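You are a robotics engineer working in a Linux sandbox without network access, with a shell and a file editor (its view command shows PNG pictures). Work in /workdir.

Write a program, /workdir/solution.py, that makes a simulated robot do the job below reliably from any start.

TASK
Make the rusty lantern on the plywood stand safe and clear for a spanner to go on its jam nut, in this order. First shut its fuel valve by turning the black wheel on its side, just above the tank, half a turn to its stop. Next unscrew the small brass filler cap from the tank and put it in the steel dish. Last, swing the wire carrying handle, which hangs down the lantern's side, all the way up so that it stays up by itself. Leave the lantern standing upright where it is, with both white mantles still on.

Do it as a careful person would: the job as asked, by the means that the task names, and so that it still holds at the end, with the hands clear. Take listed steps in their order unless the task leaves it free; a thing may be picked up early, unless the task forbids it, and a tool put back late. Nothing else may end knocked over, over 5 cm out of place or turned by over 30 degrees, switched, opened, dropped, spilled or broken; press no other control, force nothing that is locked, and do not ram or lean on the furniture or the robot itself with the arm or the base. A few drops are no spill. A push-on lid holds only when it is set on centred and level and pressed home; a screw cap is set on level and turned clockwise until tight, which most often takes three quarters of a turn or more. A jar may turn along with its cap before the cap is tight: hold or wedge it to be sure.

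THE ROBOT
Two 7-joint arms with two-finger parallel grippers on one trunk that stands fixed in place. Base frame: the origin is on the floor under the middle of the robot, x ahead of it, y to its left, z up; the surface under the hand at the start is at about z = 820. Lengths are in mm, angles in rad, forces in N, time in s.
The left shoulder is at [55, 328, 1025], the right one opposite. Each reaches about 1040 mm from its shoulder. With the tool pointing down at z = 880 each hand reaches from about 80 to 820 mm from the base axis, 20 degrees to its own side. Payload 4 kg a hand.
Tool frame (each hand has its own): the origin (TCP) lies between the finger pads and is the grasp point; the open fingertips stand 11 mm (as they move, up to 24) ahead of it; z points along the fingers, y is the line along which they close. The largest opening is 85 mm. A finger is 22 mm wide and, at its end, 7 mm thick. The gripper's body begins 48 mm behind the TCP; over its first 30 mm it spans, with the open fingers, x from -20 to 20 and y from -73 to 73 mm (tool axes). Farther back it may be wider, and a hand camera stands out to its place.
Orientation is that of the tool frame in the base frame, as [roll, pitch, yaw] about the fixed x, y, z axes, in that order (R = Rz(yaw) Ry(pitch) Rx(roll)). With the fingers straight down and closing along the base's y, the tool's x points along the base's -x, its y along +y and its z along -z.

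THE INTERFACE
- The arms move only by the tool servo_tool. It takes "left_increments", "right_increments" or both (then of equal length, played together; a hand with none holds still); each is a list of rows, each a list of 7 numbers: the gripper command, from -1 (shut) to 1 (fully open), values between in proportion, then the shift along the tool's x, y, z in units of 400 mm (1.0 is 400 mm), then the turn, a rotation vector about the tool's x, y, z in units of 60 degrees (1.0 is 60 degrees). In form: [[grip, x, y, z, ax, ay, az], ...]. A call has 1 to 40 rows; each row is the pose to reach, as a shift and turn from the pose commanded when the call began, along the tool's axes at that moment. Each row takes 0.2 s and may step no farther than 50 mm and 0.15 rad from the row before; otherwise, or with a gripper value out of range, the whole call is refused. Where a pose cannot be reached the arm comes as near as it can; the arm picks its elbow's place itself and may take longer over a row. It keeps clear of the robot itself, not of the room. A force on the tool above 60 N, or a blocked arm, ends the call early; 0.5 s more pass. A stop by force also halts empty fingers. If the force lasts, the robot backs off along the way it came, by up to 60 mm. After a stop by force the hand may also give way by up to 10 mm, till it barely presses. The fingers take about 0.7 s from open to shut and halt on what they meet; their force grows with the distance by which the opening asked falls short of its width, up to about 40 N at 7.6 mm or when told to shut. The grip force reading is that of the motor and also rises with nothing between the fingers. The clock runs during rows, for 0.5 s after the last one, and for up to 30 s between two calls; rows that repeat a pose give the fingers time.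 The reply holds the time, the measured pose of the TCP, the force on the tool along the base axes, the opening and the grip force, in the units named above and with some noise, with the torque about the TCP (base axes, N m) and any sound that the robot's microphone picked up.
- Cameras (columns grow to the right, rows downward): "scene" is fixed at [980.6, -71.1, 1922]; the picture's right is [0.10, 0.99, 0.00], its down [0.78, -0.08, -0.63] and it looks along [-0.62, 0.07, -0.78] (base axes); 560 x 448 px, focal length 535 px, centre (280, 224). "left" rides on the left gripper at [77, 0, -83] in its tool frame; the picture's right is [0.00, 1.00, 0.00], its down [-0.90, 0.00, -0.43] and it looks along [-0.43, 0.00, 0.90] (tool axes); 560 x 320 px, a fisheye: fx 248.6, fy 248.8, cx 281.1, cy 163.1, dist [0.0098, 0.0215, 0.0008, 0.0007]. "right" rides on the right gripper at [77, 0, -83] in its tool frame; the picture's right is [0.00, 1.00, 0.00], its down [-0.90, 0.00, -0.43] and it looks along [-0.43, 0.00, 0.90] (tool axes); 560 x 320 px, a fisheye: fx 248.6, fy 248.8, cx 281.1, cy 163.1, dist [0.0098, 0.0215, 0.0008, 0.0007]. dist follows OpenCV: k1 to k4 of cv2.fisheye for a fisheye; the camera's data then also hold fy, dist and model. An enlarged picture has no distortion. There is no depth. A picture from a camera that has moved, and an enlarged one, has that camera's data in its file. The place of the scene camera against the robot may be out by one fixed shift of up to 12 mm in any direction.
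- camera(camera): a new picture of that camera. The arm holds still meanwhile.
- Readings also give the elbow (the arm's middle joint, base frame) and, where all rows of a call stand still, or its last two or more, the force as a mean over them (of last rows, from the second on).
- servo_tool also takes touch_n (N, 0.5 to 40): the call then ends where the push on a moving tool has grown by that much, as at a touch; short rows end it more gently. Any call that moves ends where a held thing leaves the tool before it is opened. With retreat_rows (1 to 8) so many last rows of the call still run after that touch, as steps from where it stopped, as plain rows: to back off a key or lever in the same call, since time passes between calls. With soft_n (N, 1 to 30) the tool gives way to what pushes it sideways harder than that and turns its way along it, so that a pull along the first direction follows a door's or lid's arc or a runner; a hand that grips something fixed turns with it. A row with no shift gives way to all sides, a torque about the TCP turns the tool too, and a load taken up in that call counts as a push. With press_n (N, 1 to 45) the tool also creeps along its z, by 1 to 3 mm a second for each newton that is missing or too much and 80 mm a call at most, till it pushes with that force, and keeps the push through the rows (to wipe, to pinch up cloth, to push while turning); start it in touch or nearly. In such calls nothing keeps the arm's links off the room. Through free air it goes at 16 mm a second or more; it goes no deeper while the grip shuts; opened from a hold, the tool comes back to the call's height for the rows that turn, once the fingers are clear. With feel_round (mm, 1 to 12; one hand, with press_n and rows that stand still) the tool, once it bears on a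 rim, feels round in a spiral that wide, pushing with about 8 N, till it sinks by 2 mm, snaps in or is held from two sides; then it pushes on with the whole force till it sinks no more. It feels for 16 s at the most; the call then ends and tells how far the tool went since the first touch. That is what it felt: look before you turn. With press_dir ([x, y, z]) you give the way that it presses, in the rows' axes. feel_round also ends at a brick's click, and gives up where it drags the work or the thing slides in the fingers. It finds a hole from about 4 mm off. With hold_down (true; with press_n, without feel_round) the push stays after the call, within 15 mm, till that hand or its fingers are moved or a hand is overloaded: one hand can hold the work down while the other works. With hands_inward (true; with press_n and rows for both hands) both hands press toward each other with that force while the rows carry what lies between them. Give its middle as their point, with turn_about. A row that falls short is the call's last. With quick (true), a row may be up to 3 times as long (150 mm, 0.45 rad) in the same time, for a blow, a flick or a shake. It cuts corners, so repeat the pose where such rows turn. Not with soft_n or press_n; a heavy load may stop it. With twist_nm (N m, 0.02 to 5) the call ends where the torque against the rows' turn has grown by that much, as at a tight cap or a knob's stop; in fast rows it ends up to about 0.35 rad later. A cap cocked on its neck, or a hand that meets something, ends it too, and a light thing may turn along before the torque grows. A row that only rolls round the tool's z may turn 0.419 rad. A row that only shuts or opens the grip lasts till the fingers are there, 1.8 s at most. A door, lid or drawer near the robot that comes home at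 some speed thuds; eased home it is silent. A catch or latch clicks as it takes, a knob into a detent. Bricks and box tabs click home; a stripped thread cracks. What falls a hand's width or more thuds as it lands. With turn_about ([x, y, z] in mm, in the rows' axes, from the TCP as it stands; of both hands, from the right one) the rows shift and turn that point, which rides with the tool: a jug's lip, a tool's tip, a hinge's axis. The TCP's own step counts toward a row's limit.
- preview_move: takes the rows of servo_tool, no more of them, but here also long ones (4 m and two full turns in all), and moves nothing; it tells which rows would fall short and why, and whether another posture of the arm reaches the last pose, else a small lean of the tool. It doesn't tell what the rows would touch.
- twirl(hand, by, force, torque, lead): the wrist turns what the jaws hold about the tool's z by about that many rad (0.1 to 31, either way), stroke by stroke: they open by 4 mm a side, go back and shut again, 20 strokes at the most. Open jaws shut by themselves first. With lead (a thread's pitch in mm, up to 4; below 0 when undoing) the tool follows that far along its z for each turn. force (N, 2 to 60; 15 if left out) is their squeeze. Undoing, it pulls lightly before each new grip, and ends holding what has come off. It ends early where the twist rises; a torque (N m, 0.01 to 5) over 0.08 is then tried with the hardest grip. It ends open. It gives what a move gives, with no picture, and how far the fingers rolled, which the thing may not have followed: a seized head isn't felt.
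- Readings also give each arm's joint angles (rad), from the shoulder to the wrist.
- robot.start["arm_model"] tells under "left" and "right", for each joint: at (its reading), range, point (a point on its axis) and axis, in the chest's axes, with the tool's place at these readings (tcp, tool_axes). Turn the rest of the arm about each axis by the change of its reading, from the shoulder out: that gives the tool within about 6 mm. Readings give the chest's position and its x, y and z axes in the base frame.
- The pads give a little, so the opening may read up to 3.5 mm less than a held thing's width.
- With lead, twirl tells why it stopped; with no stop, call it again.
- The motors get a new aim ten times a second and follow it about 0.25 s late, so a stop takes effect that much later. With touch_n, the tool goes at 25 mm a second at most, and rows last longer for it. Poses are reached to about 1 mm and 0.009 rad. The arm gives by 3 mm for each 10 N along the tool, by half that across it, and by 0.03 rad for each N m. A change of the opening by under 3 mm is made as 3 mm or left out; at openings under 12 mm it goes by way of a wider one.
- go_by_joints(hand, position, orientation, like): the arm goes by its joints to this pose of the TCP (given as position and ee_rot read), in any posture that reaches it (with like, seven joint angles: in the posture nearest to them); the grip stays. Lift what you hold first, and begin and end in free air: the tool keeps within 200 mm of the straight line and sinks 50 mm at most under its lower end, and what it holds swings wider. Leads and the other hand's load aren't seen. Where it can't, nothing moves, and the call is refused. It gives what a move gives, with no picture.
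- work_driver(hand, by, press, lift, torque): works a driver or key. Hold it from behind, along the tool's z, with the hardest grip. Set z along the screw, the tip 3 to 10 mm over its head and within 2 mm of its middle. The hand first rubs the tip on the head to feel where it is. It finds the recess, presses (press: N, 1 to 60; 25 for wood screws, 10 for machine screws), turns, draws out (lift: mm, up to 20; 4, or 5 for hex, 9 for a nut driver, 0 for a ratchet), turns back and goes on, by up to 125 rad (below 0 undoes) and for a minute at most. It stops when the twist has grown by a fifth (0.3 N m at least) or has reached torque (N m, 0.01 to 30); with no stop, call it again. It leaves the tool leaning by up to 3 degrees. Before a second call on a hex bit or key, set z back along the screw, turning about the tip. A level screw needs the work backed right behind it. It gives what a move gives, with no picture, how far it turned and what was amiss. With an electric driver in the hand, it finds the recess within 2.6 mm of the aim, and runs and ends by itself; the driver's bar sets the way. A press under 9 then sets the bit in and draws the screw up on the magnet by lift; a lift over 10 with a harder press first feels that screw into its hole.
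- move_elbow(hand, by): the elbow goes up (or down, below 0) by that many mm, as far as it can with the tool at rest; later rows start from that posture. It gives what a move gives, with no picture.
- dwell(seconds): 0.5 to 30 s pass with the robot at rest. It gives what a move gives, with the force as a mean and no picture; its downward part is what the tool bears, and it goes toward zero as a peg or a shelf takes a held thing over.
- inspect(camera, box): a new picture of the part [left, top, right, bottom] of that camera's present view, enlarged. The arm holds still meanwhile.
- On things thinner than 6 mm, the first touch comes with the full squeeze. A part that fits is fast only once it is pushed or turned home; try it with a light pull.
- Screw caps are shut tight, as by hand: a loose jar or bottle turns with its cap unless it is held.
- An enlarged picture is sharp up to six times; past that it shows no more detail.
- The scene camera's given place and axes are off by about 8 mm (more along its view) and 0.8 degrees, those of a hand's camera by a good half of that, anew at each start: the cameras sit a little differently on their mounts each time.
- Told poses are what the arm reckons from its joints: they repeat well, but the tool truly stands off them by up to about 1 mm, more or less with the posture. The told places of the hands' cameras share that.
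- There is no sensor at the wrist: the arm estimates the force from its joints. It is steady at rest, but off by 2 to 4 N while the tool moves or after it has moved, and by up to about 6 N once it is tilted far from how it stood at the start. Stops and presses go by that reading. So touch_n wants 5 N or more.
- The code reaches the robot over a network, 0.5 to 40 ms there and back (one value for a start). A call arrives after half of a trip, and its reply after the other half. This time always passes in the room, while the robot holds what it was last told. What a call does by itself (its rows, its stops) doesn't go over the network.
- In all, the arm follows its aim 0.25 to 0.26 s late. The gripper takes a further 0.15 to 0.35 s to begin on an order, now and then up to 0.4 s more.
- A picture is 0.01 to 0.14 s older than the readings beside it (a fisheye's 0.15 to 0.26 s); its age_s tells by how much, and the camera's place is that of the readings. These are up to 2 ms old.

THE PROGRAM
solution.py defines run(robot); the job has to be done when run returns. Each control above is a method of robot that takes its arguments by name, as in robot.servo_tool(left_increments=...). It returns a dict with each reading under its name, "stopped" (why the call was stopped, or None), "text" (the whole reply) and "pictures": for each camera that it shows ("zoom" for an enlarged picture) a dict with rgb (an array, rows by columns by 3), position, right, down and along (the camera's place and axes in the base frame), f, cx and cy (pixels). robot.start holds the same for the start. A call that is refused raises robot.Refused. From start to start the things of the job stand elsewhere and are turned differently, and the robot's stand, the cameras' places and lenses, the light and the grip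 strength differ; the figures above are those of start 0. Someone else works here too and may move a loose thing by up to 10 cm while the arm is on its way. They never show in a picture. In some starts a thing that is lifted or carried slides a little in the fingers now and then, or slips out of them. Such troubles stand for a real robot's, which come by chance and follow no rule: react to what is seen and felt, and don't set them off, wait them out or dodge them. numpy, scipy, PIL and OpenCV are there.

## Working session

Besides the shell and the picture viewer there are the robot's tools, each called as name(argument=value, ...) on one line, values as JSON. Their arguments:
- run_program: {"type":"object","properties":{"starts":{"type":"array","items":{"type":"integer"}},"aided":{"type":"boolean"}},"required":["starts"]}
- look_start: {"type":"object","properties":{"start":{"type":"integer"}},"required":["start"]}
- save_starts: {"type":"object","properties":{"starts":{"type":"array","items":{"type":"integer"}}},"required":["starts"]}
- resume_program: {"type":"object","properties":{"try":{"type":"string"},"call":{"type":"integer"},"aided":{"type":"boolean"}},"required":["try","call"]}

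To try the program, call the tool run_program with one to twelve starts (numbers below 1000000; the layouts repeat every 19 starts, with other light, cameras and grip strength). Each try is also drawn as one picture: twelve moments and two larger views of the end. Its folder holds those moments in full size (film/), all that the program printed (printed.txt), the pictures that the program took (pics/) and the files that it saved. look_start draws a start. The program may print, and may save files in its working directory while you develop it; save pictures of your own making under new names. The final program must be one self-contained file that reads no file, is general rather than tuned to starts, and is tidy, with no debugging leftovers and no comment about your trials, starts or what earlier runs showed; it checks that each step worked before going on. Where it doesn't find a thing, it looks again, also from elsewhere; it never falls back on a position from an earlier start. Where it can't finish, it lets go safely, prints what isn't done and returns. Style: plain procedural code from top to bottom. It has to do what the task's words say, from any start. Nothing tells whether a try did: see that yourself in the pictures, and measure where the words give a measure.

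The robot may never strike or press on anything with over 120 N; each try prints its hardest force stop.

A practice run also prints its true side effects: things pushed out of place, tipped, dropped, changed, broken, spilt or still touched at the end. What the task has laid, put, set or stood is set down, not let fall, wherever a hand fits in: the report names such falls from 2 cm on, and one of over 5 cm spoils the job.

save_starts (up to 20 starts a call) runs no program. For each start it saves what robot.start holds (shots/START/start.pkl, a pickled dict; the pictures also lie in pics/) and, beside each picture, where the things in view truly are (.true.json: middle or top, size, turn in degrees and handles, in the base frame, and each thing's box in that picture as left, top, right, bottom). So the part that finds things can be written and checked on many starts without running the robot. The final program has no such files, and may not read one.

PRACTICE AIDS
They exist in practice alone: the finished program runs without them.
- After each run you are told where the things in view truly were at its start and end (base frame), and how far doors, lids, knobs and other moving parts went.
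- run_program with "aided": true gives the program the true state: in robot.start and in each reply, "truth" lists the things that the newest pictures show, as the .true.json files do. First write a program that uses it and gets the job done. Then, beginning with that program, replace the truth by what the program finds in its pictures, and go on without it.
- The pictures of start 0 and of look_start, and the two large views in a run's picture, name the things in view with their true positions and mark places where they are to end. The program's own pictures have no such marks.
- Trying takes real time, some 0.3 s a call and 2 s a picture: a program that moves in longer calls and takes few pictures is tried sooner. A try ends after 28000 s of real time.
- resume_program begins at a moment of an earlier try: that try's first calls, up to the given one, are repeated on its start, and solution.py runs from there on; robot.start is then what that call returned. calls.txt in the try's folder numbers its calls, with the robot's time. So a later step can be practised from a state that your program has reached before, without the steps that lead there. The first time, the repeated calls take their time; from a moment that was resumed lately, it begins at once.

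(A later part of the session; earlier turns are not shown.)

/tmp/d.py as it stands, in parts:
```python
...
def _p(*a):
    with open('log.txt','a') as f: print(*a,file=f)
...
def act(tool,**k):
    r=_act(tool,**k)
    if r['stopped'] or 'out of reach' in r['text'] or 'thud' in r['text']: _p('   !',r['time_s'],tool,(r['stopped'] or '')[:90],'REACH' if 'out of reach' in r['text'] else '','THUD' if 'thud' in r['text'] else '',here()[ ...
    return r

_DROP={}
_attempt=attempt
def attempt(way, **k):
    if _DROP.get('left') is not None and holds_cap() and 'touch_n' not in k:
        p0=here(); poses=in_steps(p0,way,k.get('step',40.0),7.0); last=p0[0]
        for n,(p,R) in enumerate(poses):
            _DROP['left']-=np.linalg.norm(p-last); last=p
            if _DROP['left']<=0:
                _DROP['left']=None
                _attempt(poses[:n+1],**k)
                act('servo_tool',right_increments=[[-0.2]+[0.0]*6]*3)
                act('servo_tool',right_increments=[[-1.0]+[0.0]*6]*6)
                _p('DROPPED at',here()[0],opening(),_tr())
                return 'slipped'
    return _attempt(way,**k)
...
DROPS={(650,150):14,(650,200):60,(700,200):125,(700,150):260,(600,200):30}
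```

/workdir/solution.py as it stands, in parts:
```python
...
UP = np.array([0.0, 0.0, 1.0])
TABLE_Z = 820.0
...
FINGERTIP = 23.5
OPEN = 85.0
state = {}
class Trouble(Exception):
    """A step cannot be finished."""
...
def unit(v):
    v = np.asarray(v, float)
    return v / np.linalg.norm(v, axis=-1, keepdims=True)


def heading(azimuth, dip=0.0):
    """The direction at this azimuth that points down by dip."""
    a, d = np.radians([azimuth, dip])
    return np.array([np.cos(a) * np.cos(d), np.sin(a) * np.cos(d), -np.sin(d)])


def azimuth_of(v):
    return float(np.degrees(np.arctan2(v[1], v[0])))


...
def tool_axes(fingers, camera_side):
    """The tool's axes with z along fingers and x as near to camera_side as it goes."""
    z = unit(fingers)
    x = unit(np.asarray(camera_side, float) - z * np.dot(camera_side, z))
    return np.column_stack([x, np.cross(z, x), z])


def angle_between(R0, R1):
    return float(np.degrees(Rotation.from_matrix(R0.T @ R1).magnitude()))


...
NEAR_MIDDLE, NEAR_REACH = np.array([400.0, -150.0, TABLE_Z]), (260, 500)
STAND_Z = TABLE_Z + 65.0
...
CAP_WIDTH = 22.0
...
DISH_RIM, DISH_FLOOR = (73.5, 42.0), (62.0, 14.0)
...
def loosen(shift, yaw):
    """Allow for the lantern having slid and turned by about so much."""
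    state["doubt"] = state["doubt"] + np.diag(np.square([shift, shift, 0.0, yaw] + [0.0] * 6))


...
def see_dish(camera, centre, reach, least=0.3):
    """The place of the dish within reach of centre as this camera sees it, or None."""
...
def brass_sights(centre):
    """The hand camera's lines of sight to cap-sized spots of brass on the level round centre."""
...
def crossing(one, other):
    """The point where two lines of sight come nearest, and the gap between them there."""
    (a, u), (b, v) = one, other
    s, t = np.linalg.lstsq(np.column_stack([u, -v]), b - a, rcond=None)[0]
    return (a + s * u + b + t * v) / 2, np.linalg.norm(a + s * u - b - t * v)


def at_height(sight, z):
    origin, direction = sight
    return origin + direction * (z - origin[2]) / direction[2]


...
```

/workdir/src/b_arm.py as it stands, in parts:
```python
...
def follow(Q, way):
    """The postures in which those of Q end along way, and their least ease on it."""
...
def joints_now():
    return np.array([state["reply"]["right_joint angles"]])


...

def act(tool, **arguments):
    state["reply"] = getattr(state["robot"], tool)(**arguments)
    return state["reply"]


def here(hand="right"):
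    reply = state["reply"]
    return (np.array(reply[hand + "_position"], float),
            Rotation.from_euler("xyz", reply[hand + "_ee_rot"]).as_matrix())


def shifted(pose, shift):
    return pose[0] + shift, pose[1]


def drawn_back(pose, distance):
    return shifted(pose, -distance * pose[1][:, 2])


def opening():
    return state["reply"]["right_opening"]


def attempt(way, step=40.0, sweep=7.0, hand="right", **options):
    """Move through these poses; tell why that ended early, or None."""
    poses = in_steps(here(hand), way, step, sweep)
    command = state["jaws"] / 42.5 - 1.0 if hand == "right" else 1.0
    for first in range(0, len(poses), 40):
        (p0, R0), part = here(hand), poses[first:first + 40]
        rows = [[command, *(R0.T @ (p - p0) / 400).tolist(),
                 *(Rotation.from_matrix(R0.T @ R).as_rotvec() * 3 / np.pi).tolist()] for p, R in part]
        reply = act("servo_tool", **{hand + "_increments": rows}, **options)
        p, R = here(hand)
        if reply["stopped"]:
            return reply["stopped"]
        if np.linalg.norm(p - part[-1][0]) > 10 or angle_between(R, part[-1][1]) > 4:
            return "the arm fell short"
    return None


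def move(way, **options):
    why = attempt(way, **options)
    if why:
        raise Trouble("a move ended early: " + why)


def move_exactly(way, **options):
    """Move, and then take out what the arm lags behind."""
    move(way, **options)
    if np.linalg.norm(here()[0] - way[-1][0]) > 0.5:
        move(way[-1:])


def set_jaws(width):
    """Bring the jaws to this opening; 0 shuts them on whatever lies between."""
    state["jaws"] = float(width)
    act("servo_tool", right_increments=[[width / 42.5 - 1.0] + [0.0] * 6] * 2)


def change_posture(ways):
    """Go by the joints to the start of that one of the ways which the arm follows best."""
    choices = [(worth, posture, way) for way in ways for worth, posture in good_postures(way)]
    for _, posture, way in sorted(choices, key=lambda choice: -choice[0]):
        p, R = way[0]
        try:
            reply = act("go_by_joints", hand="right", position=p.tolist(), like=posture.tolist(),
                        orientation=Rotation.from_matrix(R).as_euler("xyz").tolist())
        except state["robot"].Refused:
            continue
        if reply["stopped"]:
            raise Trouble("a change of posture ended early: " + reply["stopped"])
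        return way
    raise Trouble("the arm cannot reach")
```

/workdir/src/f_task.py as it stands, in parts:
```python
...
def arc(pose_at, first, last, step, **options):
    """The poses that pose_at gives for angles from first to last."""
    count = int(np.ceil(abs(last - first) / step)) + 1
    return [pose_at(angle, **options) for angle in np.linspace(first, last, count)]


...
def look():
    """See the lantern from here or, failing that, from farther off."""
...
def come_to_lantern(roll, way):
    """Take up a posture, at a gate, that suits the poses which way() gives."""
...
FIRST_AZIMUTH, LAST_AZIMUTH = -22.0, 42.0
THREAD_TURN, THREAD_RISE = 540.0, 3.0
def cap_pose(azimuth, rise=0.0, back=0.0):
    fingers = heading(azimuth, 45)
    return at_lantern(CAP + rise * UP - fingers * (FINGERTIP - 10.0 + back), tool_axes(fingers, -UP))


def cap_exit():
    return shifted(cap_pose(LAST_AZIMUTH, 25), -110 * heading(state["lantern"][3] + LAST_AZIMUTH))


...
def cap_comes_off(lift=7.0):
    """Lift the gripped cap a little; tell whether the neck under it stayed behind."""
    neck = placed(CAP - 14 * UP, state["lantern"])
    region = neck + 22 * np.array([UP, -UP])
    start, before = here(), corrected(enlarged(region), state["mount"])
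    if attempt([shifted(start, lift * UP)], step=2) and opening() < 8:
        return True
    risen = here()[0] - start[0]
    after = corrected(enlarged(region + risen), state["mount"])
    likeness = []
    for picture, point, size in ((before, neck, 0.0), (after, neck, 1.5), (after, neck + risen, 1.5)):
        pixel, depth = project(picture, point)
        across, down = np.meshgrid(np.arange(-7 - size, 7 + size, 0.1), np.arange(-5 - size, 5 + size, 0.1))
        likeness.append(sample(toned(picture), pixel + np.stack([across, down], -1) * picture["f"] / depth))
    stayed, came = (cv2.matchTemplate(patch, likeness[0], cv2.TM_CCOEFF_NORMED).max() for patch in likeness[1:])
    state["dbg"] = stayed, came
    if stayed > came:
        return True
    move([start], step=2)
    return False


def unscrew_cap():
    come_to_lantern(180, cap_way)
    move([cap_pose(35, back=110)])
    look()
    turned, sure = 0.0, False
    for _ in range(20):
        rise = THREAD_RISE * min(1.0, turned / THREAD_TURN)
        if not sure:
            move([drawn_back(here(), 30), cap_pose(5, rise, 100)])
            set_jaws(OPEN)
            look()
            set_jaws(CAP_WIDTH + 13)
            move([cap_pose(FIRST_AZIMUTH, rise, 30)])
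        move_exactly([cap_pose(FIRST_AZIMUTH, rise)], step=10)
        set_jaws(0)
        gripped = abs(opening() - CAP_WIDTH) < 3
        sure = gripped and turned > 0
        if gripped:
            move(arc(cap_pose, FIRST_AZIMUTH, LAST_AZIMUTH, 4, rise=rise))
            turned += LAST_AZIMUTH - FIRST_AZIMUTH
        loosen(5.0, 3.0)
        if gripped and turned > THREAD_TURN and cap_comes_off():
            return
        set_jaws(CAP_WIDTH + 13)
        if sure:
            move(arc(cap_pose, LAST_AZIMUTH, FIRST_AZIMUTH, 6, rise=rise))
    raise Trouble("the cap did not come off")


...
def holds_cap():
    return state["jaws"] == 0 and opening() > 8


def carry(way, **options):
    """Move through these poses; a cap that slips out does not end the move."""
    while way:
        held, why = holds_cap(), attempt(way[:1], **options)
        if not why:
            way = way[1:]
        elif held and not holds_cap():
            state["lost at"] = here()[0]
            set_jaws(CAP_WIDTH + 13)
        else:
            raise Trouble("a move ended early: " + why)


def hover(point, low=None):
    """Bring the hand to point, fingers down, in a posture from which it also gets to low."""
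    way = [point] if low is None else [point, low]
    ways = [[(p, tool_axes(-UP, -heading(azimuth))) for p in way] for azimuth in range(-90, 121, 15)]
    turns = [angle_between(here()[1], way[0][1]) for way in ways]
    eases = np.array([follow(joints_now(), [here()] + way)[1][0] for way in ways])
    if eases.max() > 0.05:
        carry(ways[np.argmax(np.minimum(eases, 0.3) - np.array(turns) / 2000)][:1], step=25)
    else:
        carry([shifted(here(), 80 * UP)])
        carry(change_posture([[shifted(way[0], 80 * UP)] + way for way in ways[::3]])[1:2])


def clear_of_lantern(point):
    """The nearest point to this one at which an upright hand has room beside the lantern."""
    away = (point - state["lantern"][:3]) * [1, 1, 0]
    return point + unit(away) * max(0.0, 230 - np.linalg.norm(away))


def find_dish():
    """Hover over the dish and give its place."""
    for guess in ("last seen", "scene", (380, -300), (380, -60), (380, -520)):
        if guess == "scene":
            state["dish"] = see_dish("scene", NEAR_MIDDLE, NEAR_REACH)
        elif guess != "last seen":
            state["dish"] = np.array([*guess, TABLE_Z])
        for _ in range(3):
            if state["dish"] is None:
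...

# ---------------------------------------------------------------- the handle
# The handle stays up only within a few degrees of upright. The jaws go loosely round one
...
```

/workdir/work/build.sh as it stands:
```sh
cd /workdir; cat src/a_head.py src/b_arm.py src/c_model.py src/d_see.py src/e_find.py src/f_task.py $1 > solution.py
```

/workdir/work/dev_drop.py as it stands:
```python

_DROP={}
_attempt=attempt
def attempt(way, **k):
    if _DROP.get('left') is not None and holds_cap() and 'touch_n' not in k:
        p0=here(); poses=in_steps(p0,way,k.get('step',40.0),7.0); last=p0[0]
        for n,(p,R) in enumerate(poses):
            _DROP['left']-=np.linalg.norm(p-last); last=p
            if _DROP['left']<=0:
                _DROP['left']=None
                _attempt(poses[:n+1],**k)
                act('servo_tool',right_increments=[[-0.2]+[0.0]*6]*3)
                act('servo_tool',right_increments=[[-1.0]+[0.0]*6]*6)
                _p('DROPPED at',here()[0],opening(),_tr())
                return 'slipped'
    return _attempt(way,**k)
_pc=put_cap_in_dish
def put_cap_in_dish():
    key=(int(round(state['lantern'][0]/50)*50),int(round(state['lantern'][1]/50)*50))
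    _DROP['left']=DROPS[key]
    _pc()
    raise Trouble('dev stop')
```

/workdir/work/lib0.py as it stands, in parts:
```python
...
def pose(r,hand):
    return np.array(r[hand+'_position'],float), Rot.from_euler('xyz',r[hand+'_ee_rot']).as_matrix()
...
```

View /tmp/m.png

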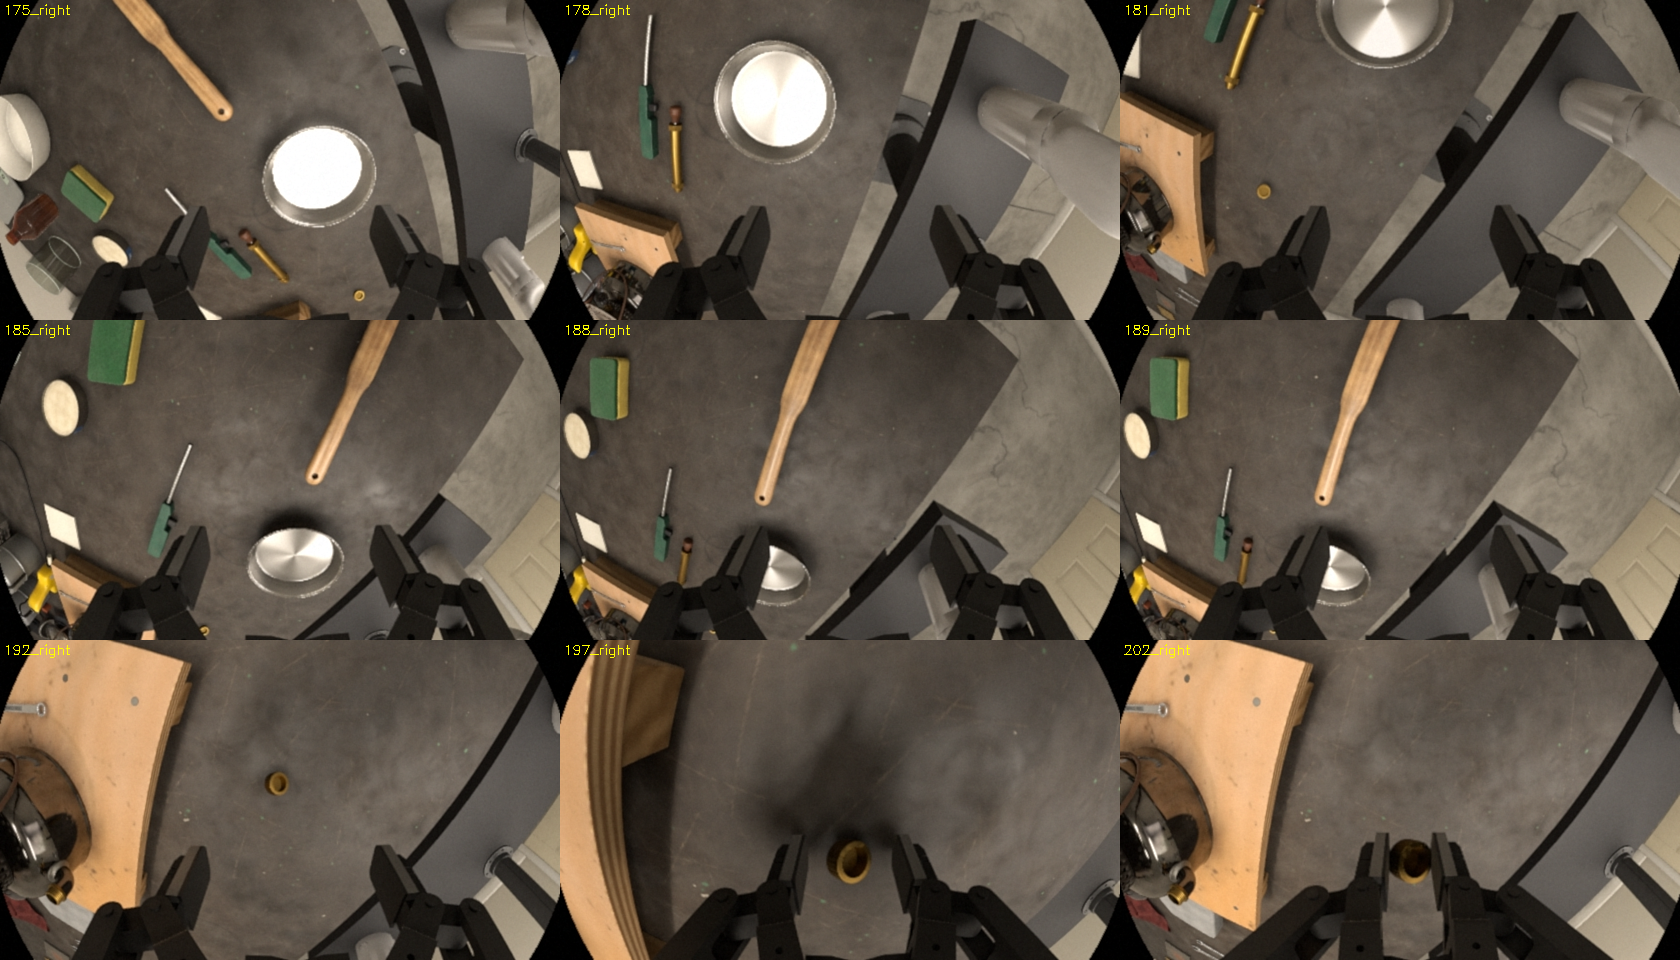

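```bash
cd /workdir && python3 - <<'E'
p='src/b_arm.py'; s=open(p).read()
s=s.replace('''def act(tool, **arguments):
    state["reply"] = getattr(state["robot"], tool)(**arguments)
    return state["reply"]
''','''def act(tool, **arguments):
    """Call one of the robot's tools; note where the hand is if the call began with a thing in it."""
    held = holding()
    state["reply"] = getattr(state["robot"], tool)(**arguments)
    if held:
        state["last held at"] = here()[0]
    return state["reply"]
''')
s=s.replace('''def attempt(way''','''def holding():
    return state["jaws"] == 0 and opening() > 10


def attempt(way''')
s=s.replace('''def move(way, **options):
    why = attempt(way, **options)
    if why:
        raise Trouble("a move ended early: " + why)
''','''def insist(why):
    if why:
        raise Trouble("a move ended early: " + why)


def move(way, **options):
    insist(attempt(way, **options))
''')
s=s.replace('''        if reply["stopped"]:
            raise Trouble("a change of posture ended early: " + reply["stopped"])
        return way''','''        if holding() or not held:
            insist(reply["stopped"])
        return way''')
s=s.replace('''    choices = [(worth, posture, way)''','''    held = holding()
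    choices = [(worth, posture, way)''')
open(p,'w').write(s)

p='src/f_task.py'; s=open(p).read()
a=s.index('def unscrew_cap'); b=s.index('# ---------------------------------------------------------------- the handle')
s=s[:a]+'''def carry(way, **options):
    """Like attempt, but where the cap slips out the hand opens and goes on to the last pose."""
    held, why = holding(), attempt(way, **options)
    if held and not holding():
        set_jaws(CAP_WIDTH + 13)
        why = attempt(way[-1:], **options)
    return why


def cap_leaves_neck():
    """Carry the freed cap away from the lantern; tell whether it can't have fallen back on the neck."""
    over_neck = here()[0]
    insist(carry([shifted(here(), 15 * UP), cap_exit()], step=10))
    return np.linalg.norm((state["last held at"] - over_neck)[:2]) > 25


def unscrew_cap():
    come_to_lantern(180, cap_way)
    move([cap_pose(35, back=110)])
    look()
    turned, sure, freed = 0.0, False, False
    for _ in range(24):
        rise = THREAD_RISE * min(1.0, turned / THREAD_TURN)
        if not sure:
            move([drawn_back(here(), 30), cap_pose(5, rise, 100)])
            set_jaws(OPEN)
            look()
            set_jaws(CAP_WIDTH + 13)
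            move([cap_pose(FIRST_AZIMUTH, rise, 30)])
        move_exactly([cap_pose(FIRST_AZIMUTH, rise)], step=10)
        set_jaws(0)
        gripped = abs(opening() - CAP_WIDTH) < 3
        sure = gripped and turned > 0
        if gripped:
            move(arc(cap_pose, FIRST_AZIMUTH, LAST_AZIMUTH, 4, rise=rise))
            turned += LAST_AZIMUTH - FIRST_AZIMUTH
        loosen(5.0, 3.0)
        if gripped and turned > THREAD_TURN and cap_comes_off():
            if cap_leaves_neck():
                return
            sure, freed = False, True
        set_jaws(CAP_WIDTH + 13)
        if sure:
            move(arc(cap_pose, LAST_AZIMUTH, FIRST_AZIMUTH, 6, rise=rise))
        elif freed and not gripped:
            move([drawn_back(here(), 30), cap_pose(5, rise, 100), cap_exit()])
            return
    raise Trouble("the cap did not come off")


# ---------------------------------------------------------------- the cap's way to the dish

LOOK_HEIGHT = 175.0


def hover(point, low=None):
    """Bring the hand to point, fingers down, in a posture from which it also gets to low."""
    way = [point] if low is None else [point, low]
    ways = [[(p, tool_axes(-UP, -heading(azimuth))) for p in way] for azimuth in range(-90, 121, 15)]
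    turns = [angle_between(here()[1], way[0][1]) for way in ways]
    eases = np.array([follow(joints_now(), [here()] + way)[1][0] for way in ways])
    easiest = ways[np.argmax(np.minimum(eases, 0.3) - np.array(turns) / 2000)]
    if eases.max() < 0.05 or carry(easiest[:1], step=25):
        carry([shifted(here(), 80 * UP)])
        insist(carry(change_posture([[shifted(way[0], 80 * UP)] + way for way in ways[::3]])[1:2]))


def clear_of_lantern(point):
    """The nearest point to this one at which an upright hand has room beside the lantern."""
    away = (point - state["lantern"][:3]) * [1, 1, 0]
    return point + unit(away) * max(0.0, 230 - np.linalg.norm(away))


def find_dish():
    """Hover over the dish and give its place."""
    for guess in ("last seen", "scene", (380, -120), (380, -300), (340, 40), (380, -480)):
        if guess == "scene":
            state["dish"] = see_dish("scene", NEAR_MIDDLE, NEAR_REACH)
        elif guess != "last seen":
            state["dish"] = np.array([*guess, TABLE_Z])
        for _ in range(3):
            if state["dish"] is None:
                break
            expected = state["dish"]
            hover(clear_of_lantern(expected) + LOOK_HEIGHT * UP, clear_of_lantern(expected) + 35 * UP)
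            state["dish"] = see_dish("right", expected, 200)
            if state["dish"] is not None and np.linalg.norm(state["dish"] - expected) < 45:
                return state["dish"]
    raise Trouble("the dish is not to be seen")


def feel_down(lowest):
    """Sink slowly until the hand or its load bears on something; tell whether it did."""
    p, R = here()
    return bool(attempt([(np.array([p[0], p[1], lowest]), R)], step=1.5, touch_n=6))


def set_cap_down(dish):
    """Lower the cap to the dish's floor and let go of it there; tell whether that was done."""
    floor, above = dish + DISH_FLOOR[1] * UP, here()
    insist(carry([(floor + 70 * UP, above[1])], step=15))
    landed = False
    if see_dish("right", dish, 20, least=0.14) is not None:
        for _ in range(3):
            if holding() and not landed:
                landed = feel_down(floor[2] + FINGERTIP - 5) and here()[0][2] < floor[2] + FINGERTIP + 18
    landed = landed and holding()
    if landed:
        set_jaws(opening() + 16)
    insist(carry([shifted(here(), 50 * UP), above], step=15))
    return landed


def cap_lies_in(dish):
    floor = dish + (DISH_FLOOR[1] + 8) * UP
    return any(np.linalg.norm(at_height(sight, floor[2]) - floor) < DISH_FLOOR[0] for sight in brass_sights(floor))


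def find_cap():
    """Look round where the cap was last held until two views agree on a spot of brass."""
    centre, sights = np.r_[state["last held at"][:2], (TABLE_Z + STAND_Z) / 2], []
    set_jaws(OPEN)
    for x, y in ((0, 0), (0, -90), (-90, 0), (-90, 110), (110, -160), (0, -260), (-90, -180)):
        view = clear_of_lantern(centre + [x, y, 200.0])
        try:
            hover(np.r_[max(view[0], 300.0), view[1:]])
        except Trouble:
            continue
        new = brass_sights(centre)
        crossings = [crossing(old, sight) for old in sights for sight in new if old[1] @ sight[1] < 0.99]
        spots = [spot for spot, gap in crossings if gap < 5 and TABLE_Z - 10 < spot[2] < STAND_Z + 30]
        if spots:
            return min(spots, key=lambda spot: np.linalg.norm(spot - centre))
        sights += new
    raise Trouble("the fallen cap is not to be seen")


def pick_up_cap():
    """Take the fallen cap from above; beside the lantern the hand leans away from it."""
    cap = state["last held at"] = find_cap()
    room = clear_of_lantern(cap)
    hover(room + 130 * UP, room + 20 * UP)
    spots = [at_height(sight, cap[2]) for sight in brass_sights(cap)]
    cap = min(spots + [cap], key=lambda spot: np.linalg.norm(spot - cap) or 20.0)
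    above, axes = here(), here()[1]
    to_lantern = (state["lantern"][:3] - cap) * [1, 1, 0]
    if np.linalg.norm(to_lantern) < 165:
        axes = tool_axes(heading(azimuth_of(to_lantern), 65), -UP)
    tip = axes @ [6.0 * (axes[2, 2] > -0.99), 0.0, FINGERTIP]
    set_jaws(CAP_WIDTH + 24)
    over = cap - tip + 25 * UP, axes
    move([drawn_back(over, 60), over], step=15)
    if feel_down(TABLE_Z + FINGERTIP - 8):
        move([shifted(here(), 2.5 * UP)])
    set_jaws(0)
    insist(carry([shifted(here(), 25 * UP), drawn_back(over, 60), above], step=15))


def put_cap_in_dish():
    for _ in range(6):
        if not holding():
            pick_up_cap()
        if holding() and set_cap_down(find_dish()) and cap_lies_in(find_dish()):
            move([shifted(here(), 120 * UP)])
            return
    raise Trouble("the cap did not get into the dish")


'''+s[b:]
s=s.replace('holds_cap()','holding()')
s=s.replace('''    if attempt([shifted(start, lift * UP)], step=2) and opening() < 8:
        return True
''','''    attempt([shifted(start, lift * UP)], step=2)
    if not holding():
        return True
''')
open(p,'w').write(s)
E
sed -i 's/holds_cap()/holding()/g' work/dev_drop.py; python3 - <<'E'
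p='/workdir/work/dev_drop.py'; s=open(p).read()
a=s.index('_pc=put')
s=s[:a]+'''_cl=cap_leaves_neck
def cap_leaves_neck():
    if 'left' not in _DROP:
        key=(int(round(state['lantern'][0]/50)*50),int(round(state['lantern'][1]/50)*50))
        _DROP['left']=DROPS[key]
    r=_cl(); _p('leaves',r); return r
'''
open(p,'w').write(s)
E
(cat work/dev.py work/dev_drop.py; echo "DROPS={(650,150):14,(650,200):30,(700,200):40,(700,150):90,(600,200):24}") > /tmp/d.py; sh work/build.sh /tmp/d.py; python3 -c "import solution"; grep -n "lost at\|holds_cap" solution.py
```

```text
(no output)
```

run_program(starts=[7,9,13,6], aided=true)

```text
start 7: the program ran to its end; ended at 352 s after 207 calls; force stops 0; side effects: lantern was pushed out of place; picture: runs/025_start7/film.png
truly, at the start (base frame, mm): fuel valve wheel middle [654.0, 74.0, 989.0], turned to 180.0 degrees (shut 0.0, open 180.0); pressure lantern middle [640.0, 150.0, 1052.0], turned -90.0 degrees; parts dish top [321.0, -47.0, 834.0], turned 90.0 degrees; lantern bail middle [670.0, 108.0, 1003.0], turned to -0.0 degrees (shut 0.0, open 160.0); filler cap middle [563.0, 147.0, 968.0], turned -90.0 degrees; lantern mantle middle [651.0, 174.0, 1089.0], turned -90.0 degrees; looped generator tube middle [630.0, 146.0, 1069.0], turned -90.0 degrees; right mantle holder middle [651.0, 129.0, 1112.0], turned to -0.0 degrees (shut 0.0, open 8.0); generator jam nut middle [642.0, 144.0, 1023.0], turned to 0.0 degrees (shut 0.0, open 1440.0); lantern mantle middle [651.0, 131.0, 1088.0], turned -90.0 degrees; pump plunger middle [530.0, -250.0, 830.0], slid to 0.0 (shut 0.0, open 90.0); lighter trigger middle [574.0, -259.0, 829.0], slid to -0.0 (shut 0.0, open 9.0); brass hand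 pump middle [530.0, -180.0, 830.0], turned 90.0 degrees; long gas lighter middle [586.0, -283.0, 829.0], turned -90.0 degrees; wire brush middle [450.0, -570.0, 840.0], turned -82.0 degrees; hard foam pad middle [680.0, 372.0, 840.0], turned -90.0 degrees
truly, at the end (base frame, mm): fuel valve wheel middle [676.0, 188.0, 989.0], turned to 0.0 degrees (shut 0.0, open 180.0); pressure lantern middle [602.0, 212.0, 1052.0], turned -29.0 degrees; parts dish top [321.0, -47.0, 834.0], turned 90.0 degrees; lantern bail middle [653.0, 218.0, 1003.0], turned to -0.0 degrees (shut 0.0, open 160.0); long gas lighter middle [586.0, -283.0, 829.0], turned -90.0 degrees; lighter trigger middle [574.0, -259.0, 829.0], slid to -0.0 (shut 0.0, open 9.0); pump plunger middle [530.0, -250.0, 830.0], slid to 0.0 (shut 0.0, open 90.0); brass hand pump middle [530.0, -180.0, 830.0], turned 90.0 degrees; five-sixteenths spanner middle [720.0, 54.0, 887.0], turned 18.0 degrees; metal polish tin middle [820.0, -350.0, 832.0], turned -90.0 degrees; looped generator tube middle [600.0, 201.0, 1069.0], turned -29.0 degrees; glue drip tile middle [810.0, -80.0, 823.0], turned -78.0 degrees
truly, parts that move: fuel valve wheel turns from 0 (shut) to 180 (open) degrees: 180 at the start, -0 to 180 on the way, 0 at the end; lantern bail turns from 0 (shut) to 160 (open) degrees: -0 at the start, -0 to -0 on the way, -0 at the end; right mantle holder turns from 0 (shut) to 8 (open) degrees: -0 at the start, -0 to -0 on the way, 0 at the end; generator jam nut turns from 0 (shut) to 1440 (open) degrees: 0 at the start, 0 to 0 on the way, 0 at the end; pump plunger slides from 0 (shut) to 90 (open) mm: 0 at the start, 0 to 0 on the way, 0 at the end; lighter trigger slides from 0 (shut) to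 9 (open) mm: -0 at the start, -0 to -0 on the way, -0 at the end; left mantle holder turns from 0 (shut) to 8 (open) degrees: 0 at the start, 0 to 0 on the way, 0 at the end; cable tie tail turns from 0 (shut) to -80 (open) degrees: -0 at the start, -0 to -0 on the way, -0 at the end
Not done: raise the handle (the arm cannot reach).

start 9: the program ran to its end; ended at 289 s after 166 calls; force stops 0; side effects: none; picture: runs/025_start9/film.png
truly, at the start (base frame, mm): fuel valve wheel middle [654.0, 124.0, 989.0], turned to 180.0 degrees (shut 0.0, open 180.0); pressure lantern middle [640.0, 200.0, 1052.0], turned -90.0 degrees; parts dish top [323.0, -84.0, 834.0], turned -144.0 degrees; lantern bail middle [670.0, 158.0, 1003.0], turned to -0.0 degrees (shut 0.0, open 160.0); filler cap middle [563.0, 197.0, 968.0], turned -90.0 degrees; lantern mantle middle [651.0, 224.0, 1089.0], turned -90.0 degrees; looped generator tube middle [630.0, 196.0, 1069.0], turned -90.0 degrees; right mantle holder middle [651.0, 179.0, 1112.0], turned to -0.0 degrees (shut 0.0, open 8.0); lantern mantle middle [651.0, 181.0, 1088.0], turned -90.0 degrees; generator jam nut middle [642.0, 194.0, 1023.0], turned to 0.0 degrees (shut 0.0, open 1440.0); pump plunger middle [530.0, -200.0, 830.0], slid to 0.0 (shut 0.0, open 90.0); wire brush middle [450.0, -520.0, 840.0], turned -82.0 degrees; lighter trigger middle [574.0, -209.0, 829.0], slid to -0.0 (shut 0.0, open 9.0); steel parts dish middle [323.0, -84.0, 841.0], turned -144.0 degrees; brass hand pump middle [530.0, -130.0, 830.0], turned 90.0 degrees; long gas lighter middle [586.0, -233.0, 829.0], turned -90.0 degrees
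truly, at the end (base frame, mm): fuel valve wheel middle [656.0, 125.0, 989.0], turned to 0.6 degrees (shut 0.0, open 180.0); pressure lantern middle [640.0, 202.0, 1052.0], turned -89.0 degrees; parts dish top [323.0, -84.0, 834.0], turned -144.0 degrees; lantern bail middle [671.0, 160.0, 1003.0], turned to -0.0 degrees (shut 0.0, open 160.0); right mantle holder middle [652.0, 181.0, 1112.0], turned to 0.0 degrees (shut 0.0, open 8.0); lantern mantle middle [652.0, 182.0, 1088.0], turned -89.0 degrees; looped generator tube middle [630.0, 197.0, 1069.0], turned -89.0 degrees; generator jam nut middle [642.0, 195.0, 1023.0], turned to 0.0 degrees (shut 0.0, open 1440.0); left mantle holder middle [651.0, 224.0, 1112.0], turned to 0.0 degrees (shut 0.0, open 8.0); lantern mantle middle [651.0, 226.0, 1089.0], turned -89.0 degrees; brass hand pump middle [530.0, -130.0, 830.0], turned 90.0 degrees; steel parts dish middle [323.0, -84.0, 841.0], turned -144.0 degrees; plywood work stand middle [650.0, 181.0, 852.0], turned -84.0 degrees; five-sixteenths spanner middle [720.0, 104.0, 887.0], turned 18.0 degrees; pump plunger middle [530.0, -200.0, 830.0], slid to 0.0 (shut 0.0, open 90.0); long gas lighter middle [586.0, -233.0, 829.0], turned -90.0 degrees
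truly, parts that move: fuel valve wheel turns from 0 (shut) to 180 (open) degrees: 180 at the start, 0.6 to 180 on the way, 0.6 at the end; lantern bail turns from 0 (shut) to 160 (open) degrees: -0 at the start, -0 to -0 on the way, -0 at the end; right mantle holder turns from 0 (shut) to 8 (open) degrees: -0 at the start, -0 to -0 on the way, 0 at the end; generator jam nut turns from 0 (shut) to 1440 (open) degrees: 0 at the start, 0 to 0 on the way, 0 at the end; pump plunger slides from 0 (shut) to 90 (open) mm: 0 at the start, 0 to 0 on the way, 0 at the end; lighter trigger slides from 0 (shut) to 9 (open) mm: -0 at the start, -0 to -0 on the way, -0 at the end; left mantle holder turns from 0 (shut) to 8 (open) degrees: 0 at the start, 0 to 0 on the way, 0 at the end; cable tie tail turns from 0 (shut) to -80 (open) degrees: -0 at the start, -0 to -0 on the way, -0 at the end
Not done: put the cap in the dish, raise the handle (the fallen cap is not to be seen).

start 13: the program ran to its end; ended at 350 s after 199 calls; force stops 0; side effects: none; picture: runs/025_start13/film.png
truly, at the start (base frame, mm): fuel valve wheel middle [704.0, 124.0, 989.0], turned to 180.0 degrees (shut 0.0, open 180.0); pressure lantern middle [690.0, 200.0, 1052.0], turned -90.0 degrees; parts dish top [376.0, -143.0, 834.0], turned 93.0 degrees; lantern bail middle [720.0, 158.0, 1003.0], turned to -0.0 degrees (shut 0.0, open 160.0); filler cap middle [613.0, 197.0, 968.0], turned -90.0 degrees; left mantle holder middle [701.0, 222.0, 1112.0], turned to 0.0 degrees (shut 0.0, open 8.0); looped generator tube middle [680.0, 196.0, 1069.0], turned -90.0 degrees; lantern mantle middle [701.0, 224.0, 1089.0], turned -90.0 degrees; steel parts dish middle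 [376.0, -143.0, 841.0], turned 93.0 degrees; right mantle holder middle [701.0, 179.0, 1112.0], turned to -0.0 degrees (shut 0.0, open 8.0); lantern mantle middle [701.0, 181.0, 1088.0], turned -90.0 degrees; generator jam nut middle [692.0, 194.0, 1023.0], turned to 0.0 degrees (shut 0.0, open 1440.0); wire brush middle [500.0, -520.0, 840.0], turned -82.0 degrees; pump plunger middle [580.0, -200.0, 830.0], slid to 0.0 (shut 0.0, open 90.0); lighter trigger middle [624.0, -209.0, 829.0], slid to -0.0 (shut 0.0, open 9.0); brass hand pump middle [580.0, -130.0, 830.0], turned 90.0 degrees
truly, at the end (base frame, mm): fuel valve wheel middle [708.0, 125.0, 989.0], turned to 0.0 degrees (shut 0.0, open 180.0); pressure lantern middle [690.0, 200.0, 1052.0], turned -86.0 degrees; parts dish top [376.0, -143.0, 834.0], turned 93.0 degrees; lantern bail middle [698.0, 200.0, 1251.0], turned to 158.8 degrees (shut 0.0, open 160.0); right mantle holder middle [702.0, 180.0, 1112.0], turned to 0.0 degrees (shut 0.0, open 8.0); left mantle holder middle [699.0, 223.0, 1112.0], turned to 0.0 degrees (shut 0.0, open 8.0); lantern mantle middle [702.0, 181.0, 1088.0], turned -86.0 degrees; looped generator tube middle [680.0, 195.0, 1069.0], turned -86.0 degrees; lantern mantle middle [699.0, 225.0, 1089.0], turned -86.0 degrees
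truly, parts that move: fuel valve wheel turns from 0 (shut) to 180 (open) degrees: 180 at the start, -0 to 180 on the way, 0 at the end; lantern bail turns from 0 (shut) to 160 (open) degrees: -0 at the start, -0 to 158.8 on the way, 158.8 at the end; left mantle holder turns from 0 (shut) to 8 (open) degrees: 0 at the start, 0 to 0 on the way, 0 at the end; right mantle holder turns from 0 (shut) to 8 (open) degrees: -0 at the start, -0 to -0 on the way, 0 at the end; generator jam nut turns from 0 (shut) to 1440 (open) degrees: 0 at the start, 0 to 0 on the way, 0 at the end; pump plunger slides from 0 (shut) to 90 (open) mm: 0 at the start, 0 to 0 on the way, 0 at the end; lighter trigger slides from 0 (shut) to 9 (open) mm: -0 at the start, -0 to -0 on the way, -0 at the end; cable tie tail turns from 0 (shut) to -80 (open) degrees: -0 at the start, -0 to -0 on the way, -0 at the end
The valve is shut, the cap lies in the dish and the handle stands up.

start 6: the program ran to its end; ended at 366 s after 213 calls; force stops 0; side effects: lantern/cap tipped; picture: runs/025_start6/film.png
truly, at the start (base frame, mm): fuel valve wheel middle [604.0, 124.0, 989.0], turned to 180.0 degrees (shut 0.0, open 180.0); pressure lantern middle [590.0, 200.0, 1052.0], turned -90.0 degrees; parts dish top [243.0, -79.0, 834.0], turned 46.0 degrees; lantern bail middle [620.0, 158.0, 1003.0], turned to -0.0 degrees (shut 0.0, open 160.0); filler cap middle [513.0, 197.0, 968.0], turned -90.0 degrees; lantern mantle middle [601.0, 224.0, 1089.0], turned -90.0 degrees; looped generator tube middle [580.0, 196.0, 1069.0], turned -90.0 degrees; lantern mantle middle [601.0, 181.0, 1088.0], turned -90.0 degrees; generator jam nut middle [592.0, 194.0, 1023.0],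 turned to 0.0 degrees (shut 0.0, open 1440.0); pump plunger middle [480.0, -200.0, 830.0], slid to 0.0 (shut 0.0, open 90.0); lighter trigger middle [524.0, -209.0, 829.0], slid to -0.0 (shut 0.0, open 9.0); wire brush middle [400.0, -520.0, 840.0], turned -82.0 degrees; long gas lighter middle [536.0, -233.0, 829.0], turned -90.0 degrees; brass hand pump middle [480.0, -130.0, 830.0], turned 90.0 degrees; plywood work stand middle [600.0, 181.0, 852.0], turned -84.0 degrees; hard foam pad middle [630.0, 422.0, 840.0], turned -90.0 degrees
truly, at the end (base frame, mm): fuel valve wheel middle [607.0, 125.0, 989.0], turned to 0.0 degrees (shut 0.0, open 180.0); pressure lantern middle [589.0, 201.0, 1052.0], turned -87.0 degrees; parts dish top [243.0, -79.0, 834.0], turned 46.0 degrees; lantern bail middle [598.0, 200.0, 1251.0], turned to 158.7 degrees (shut 0.0, open 160.0); right mantle holder middle [601.0, 181.0, 1112.0], turned to 0.0 degrees (shut 0.0, open 8.0); left mantle holder middle [599.0, 224.0, 1112.0], turned to 0.0 degrees (shut 0.0, open 8.0); lantern mantle middle [601.0, 182.0, 1088.0], turned -87.0 degrees; looped generator tube middle [579.0, 196.0, 1069.0], turned -87.0 degrees; lantern mantle middle [598.0, 225.0, 1089.0], turned -87.0 degrees
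truly, parts that move: fuel valve wheel turns from 0 (shut) to 180 (open) degrees: 180 at the start, -0 to 180 on the way, 0 at the end; lantern bail turns from 0 (shut) to 160 (open) degrees: -0 at the start, -0 to 158.7 on the way, 158.7 at the end; generator jam nut turns from 0 (shut) to 1440 (open) degrees: 0 at the start, 0 to 0 on the way, 0 at the end; pump plunger slides from 0 (shut) to 90 (open) mm: 0 at the start, 0 to 0 on the way, 0 at the end; lighter trigger slides from 0 (shut) to 9 (open) mm: -0 at the start, -0 to -0 on the way, -0 at the end; right mantle holder turns from 0 (shut) to 8 (open) degrees: -0 at the start, -0 to -0 on the way, 0 at the end; left mantle holder turns from 0 (shut) to 8 (open) degrees: 0 at the start, 0 to 0 on the way, 0 at the end; cable tie tail turns from 0 (shut) to -80 (open) degrees: -0 at the start, -0 to -0 on the way, -0 at the end
The valve is shut, the cap lies in the dish and the handle stands up.
```

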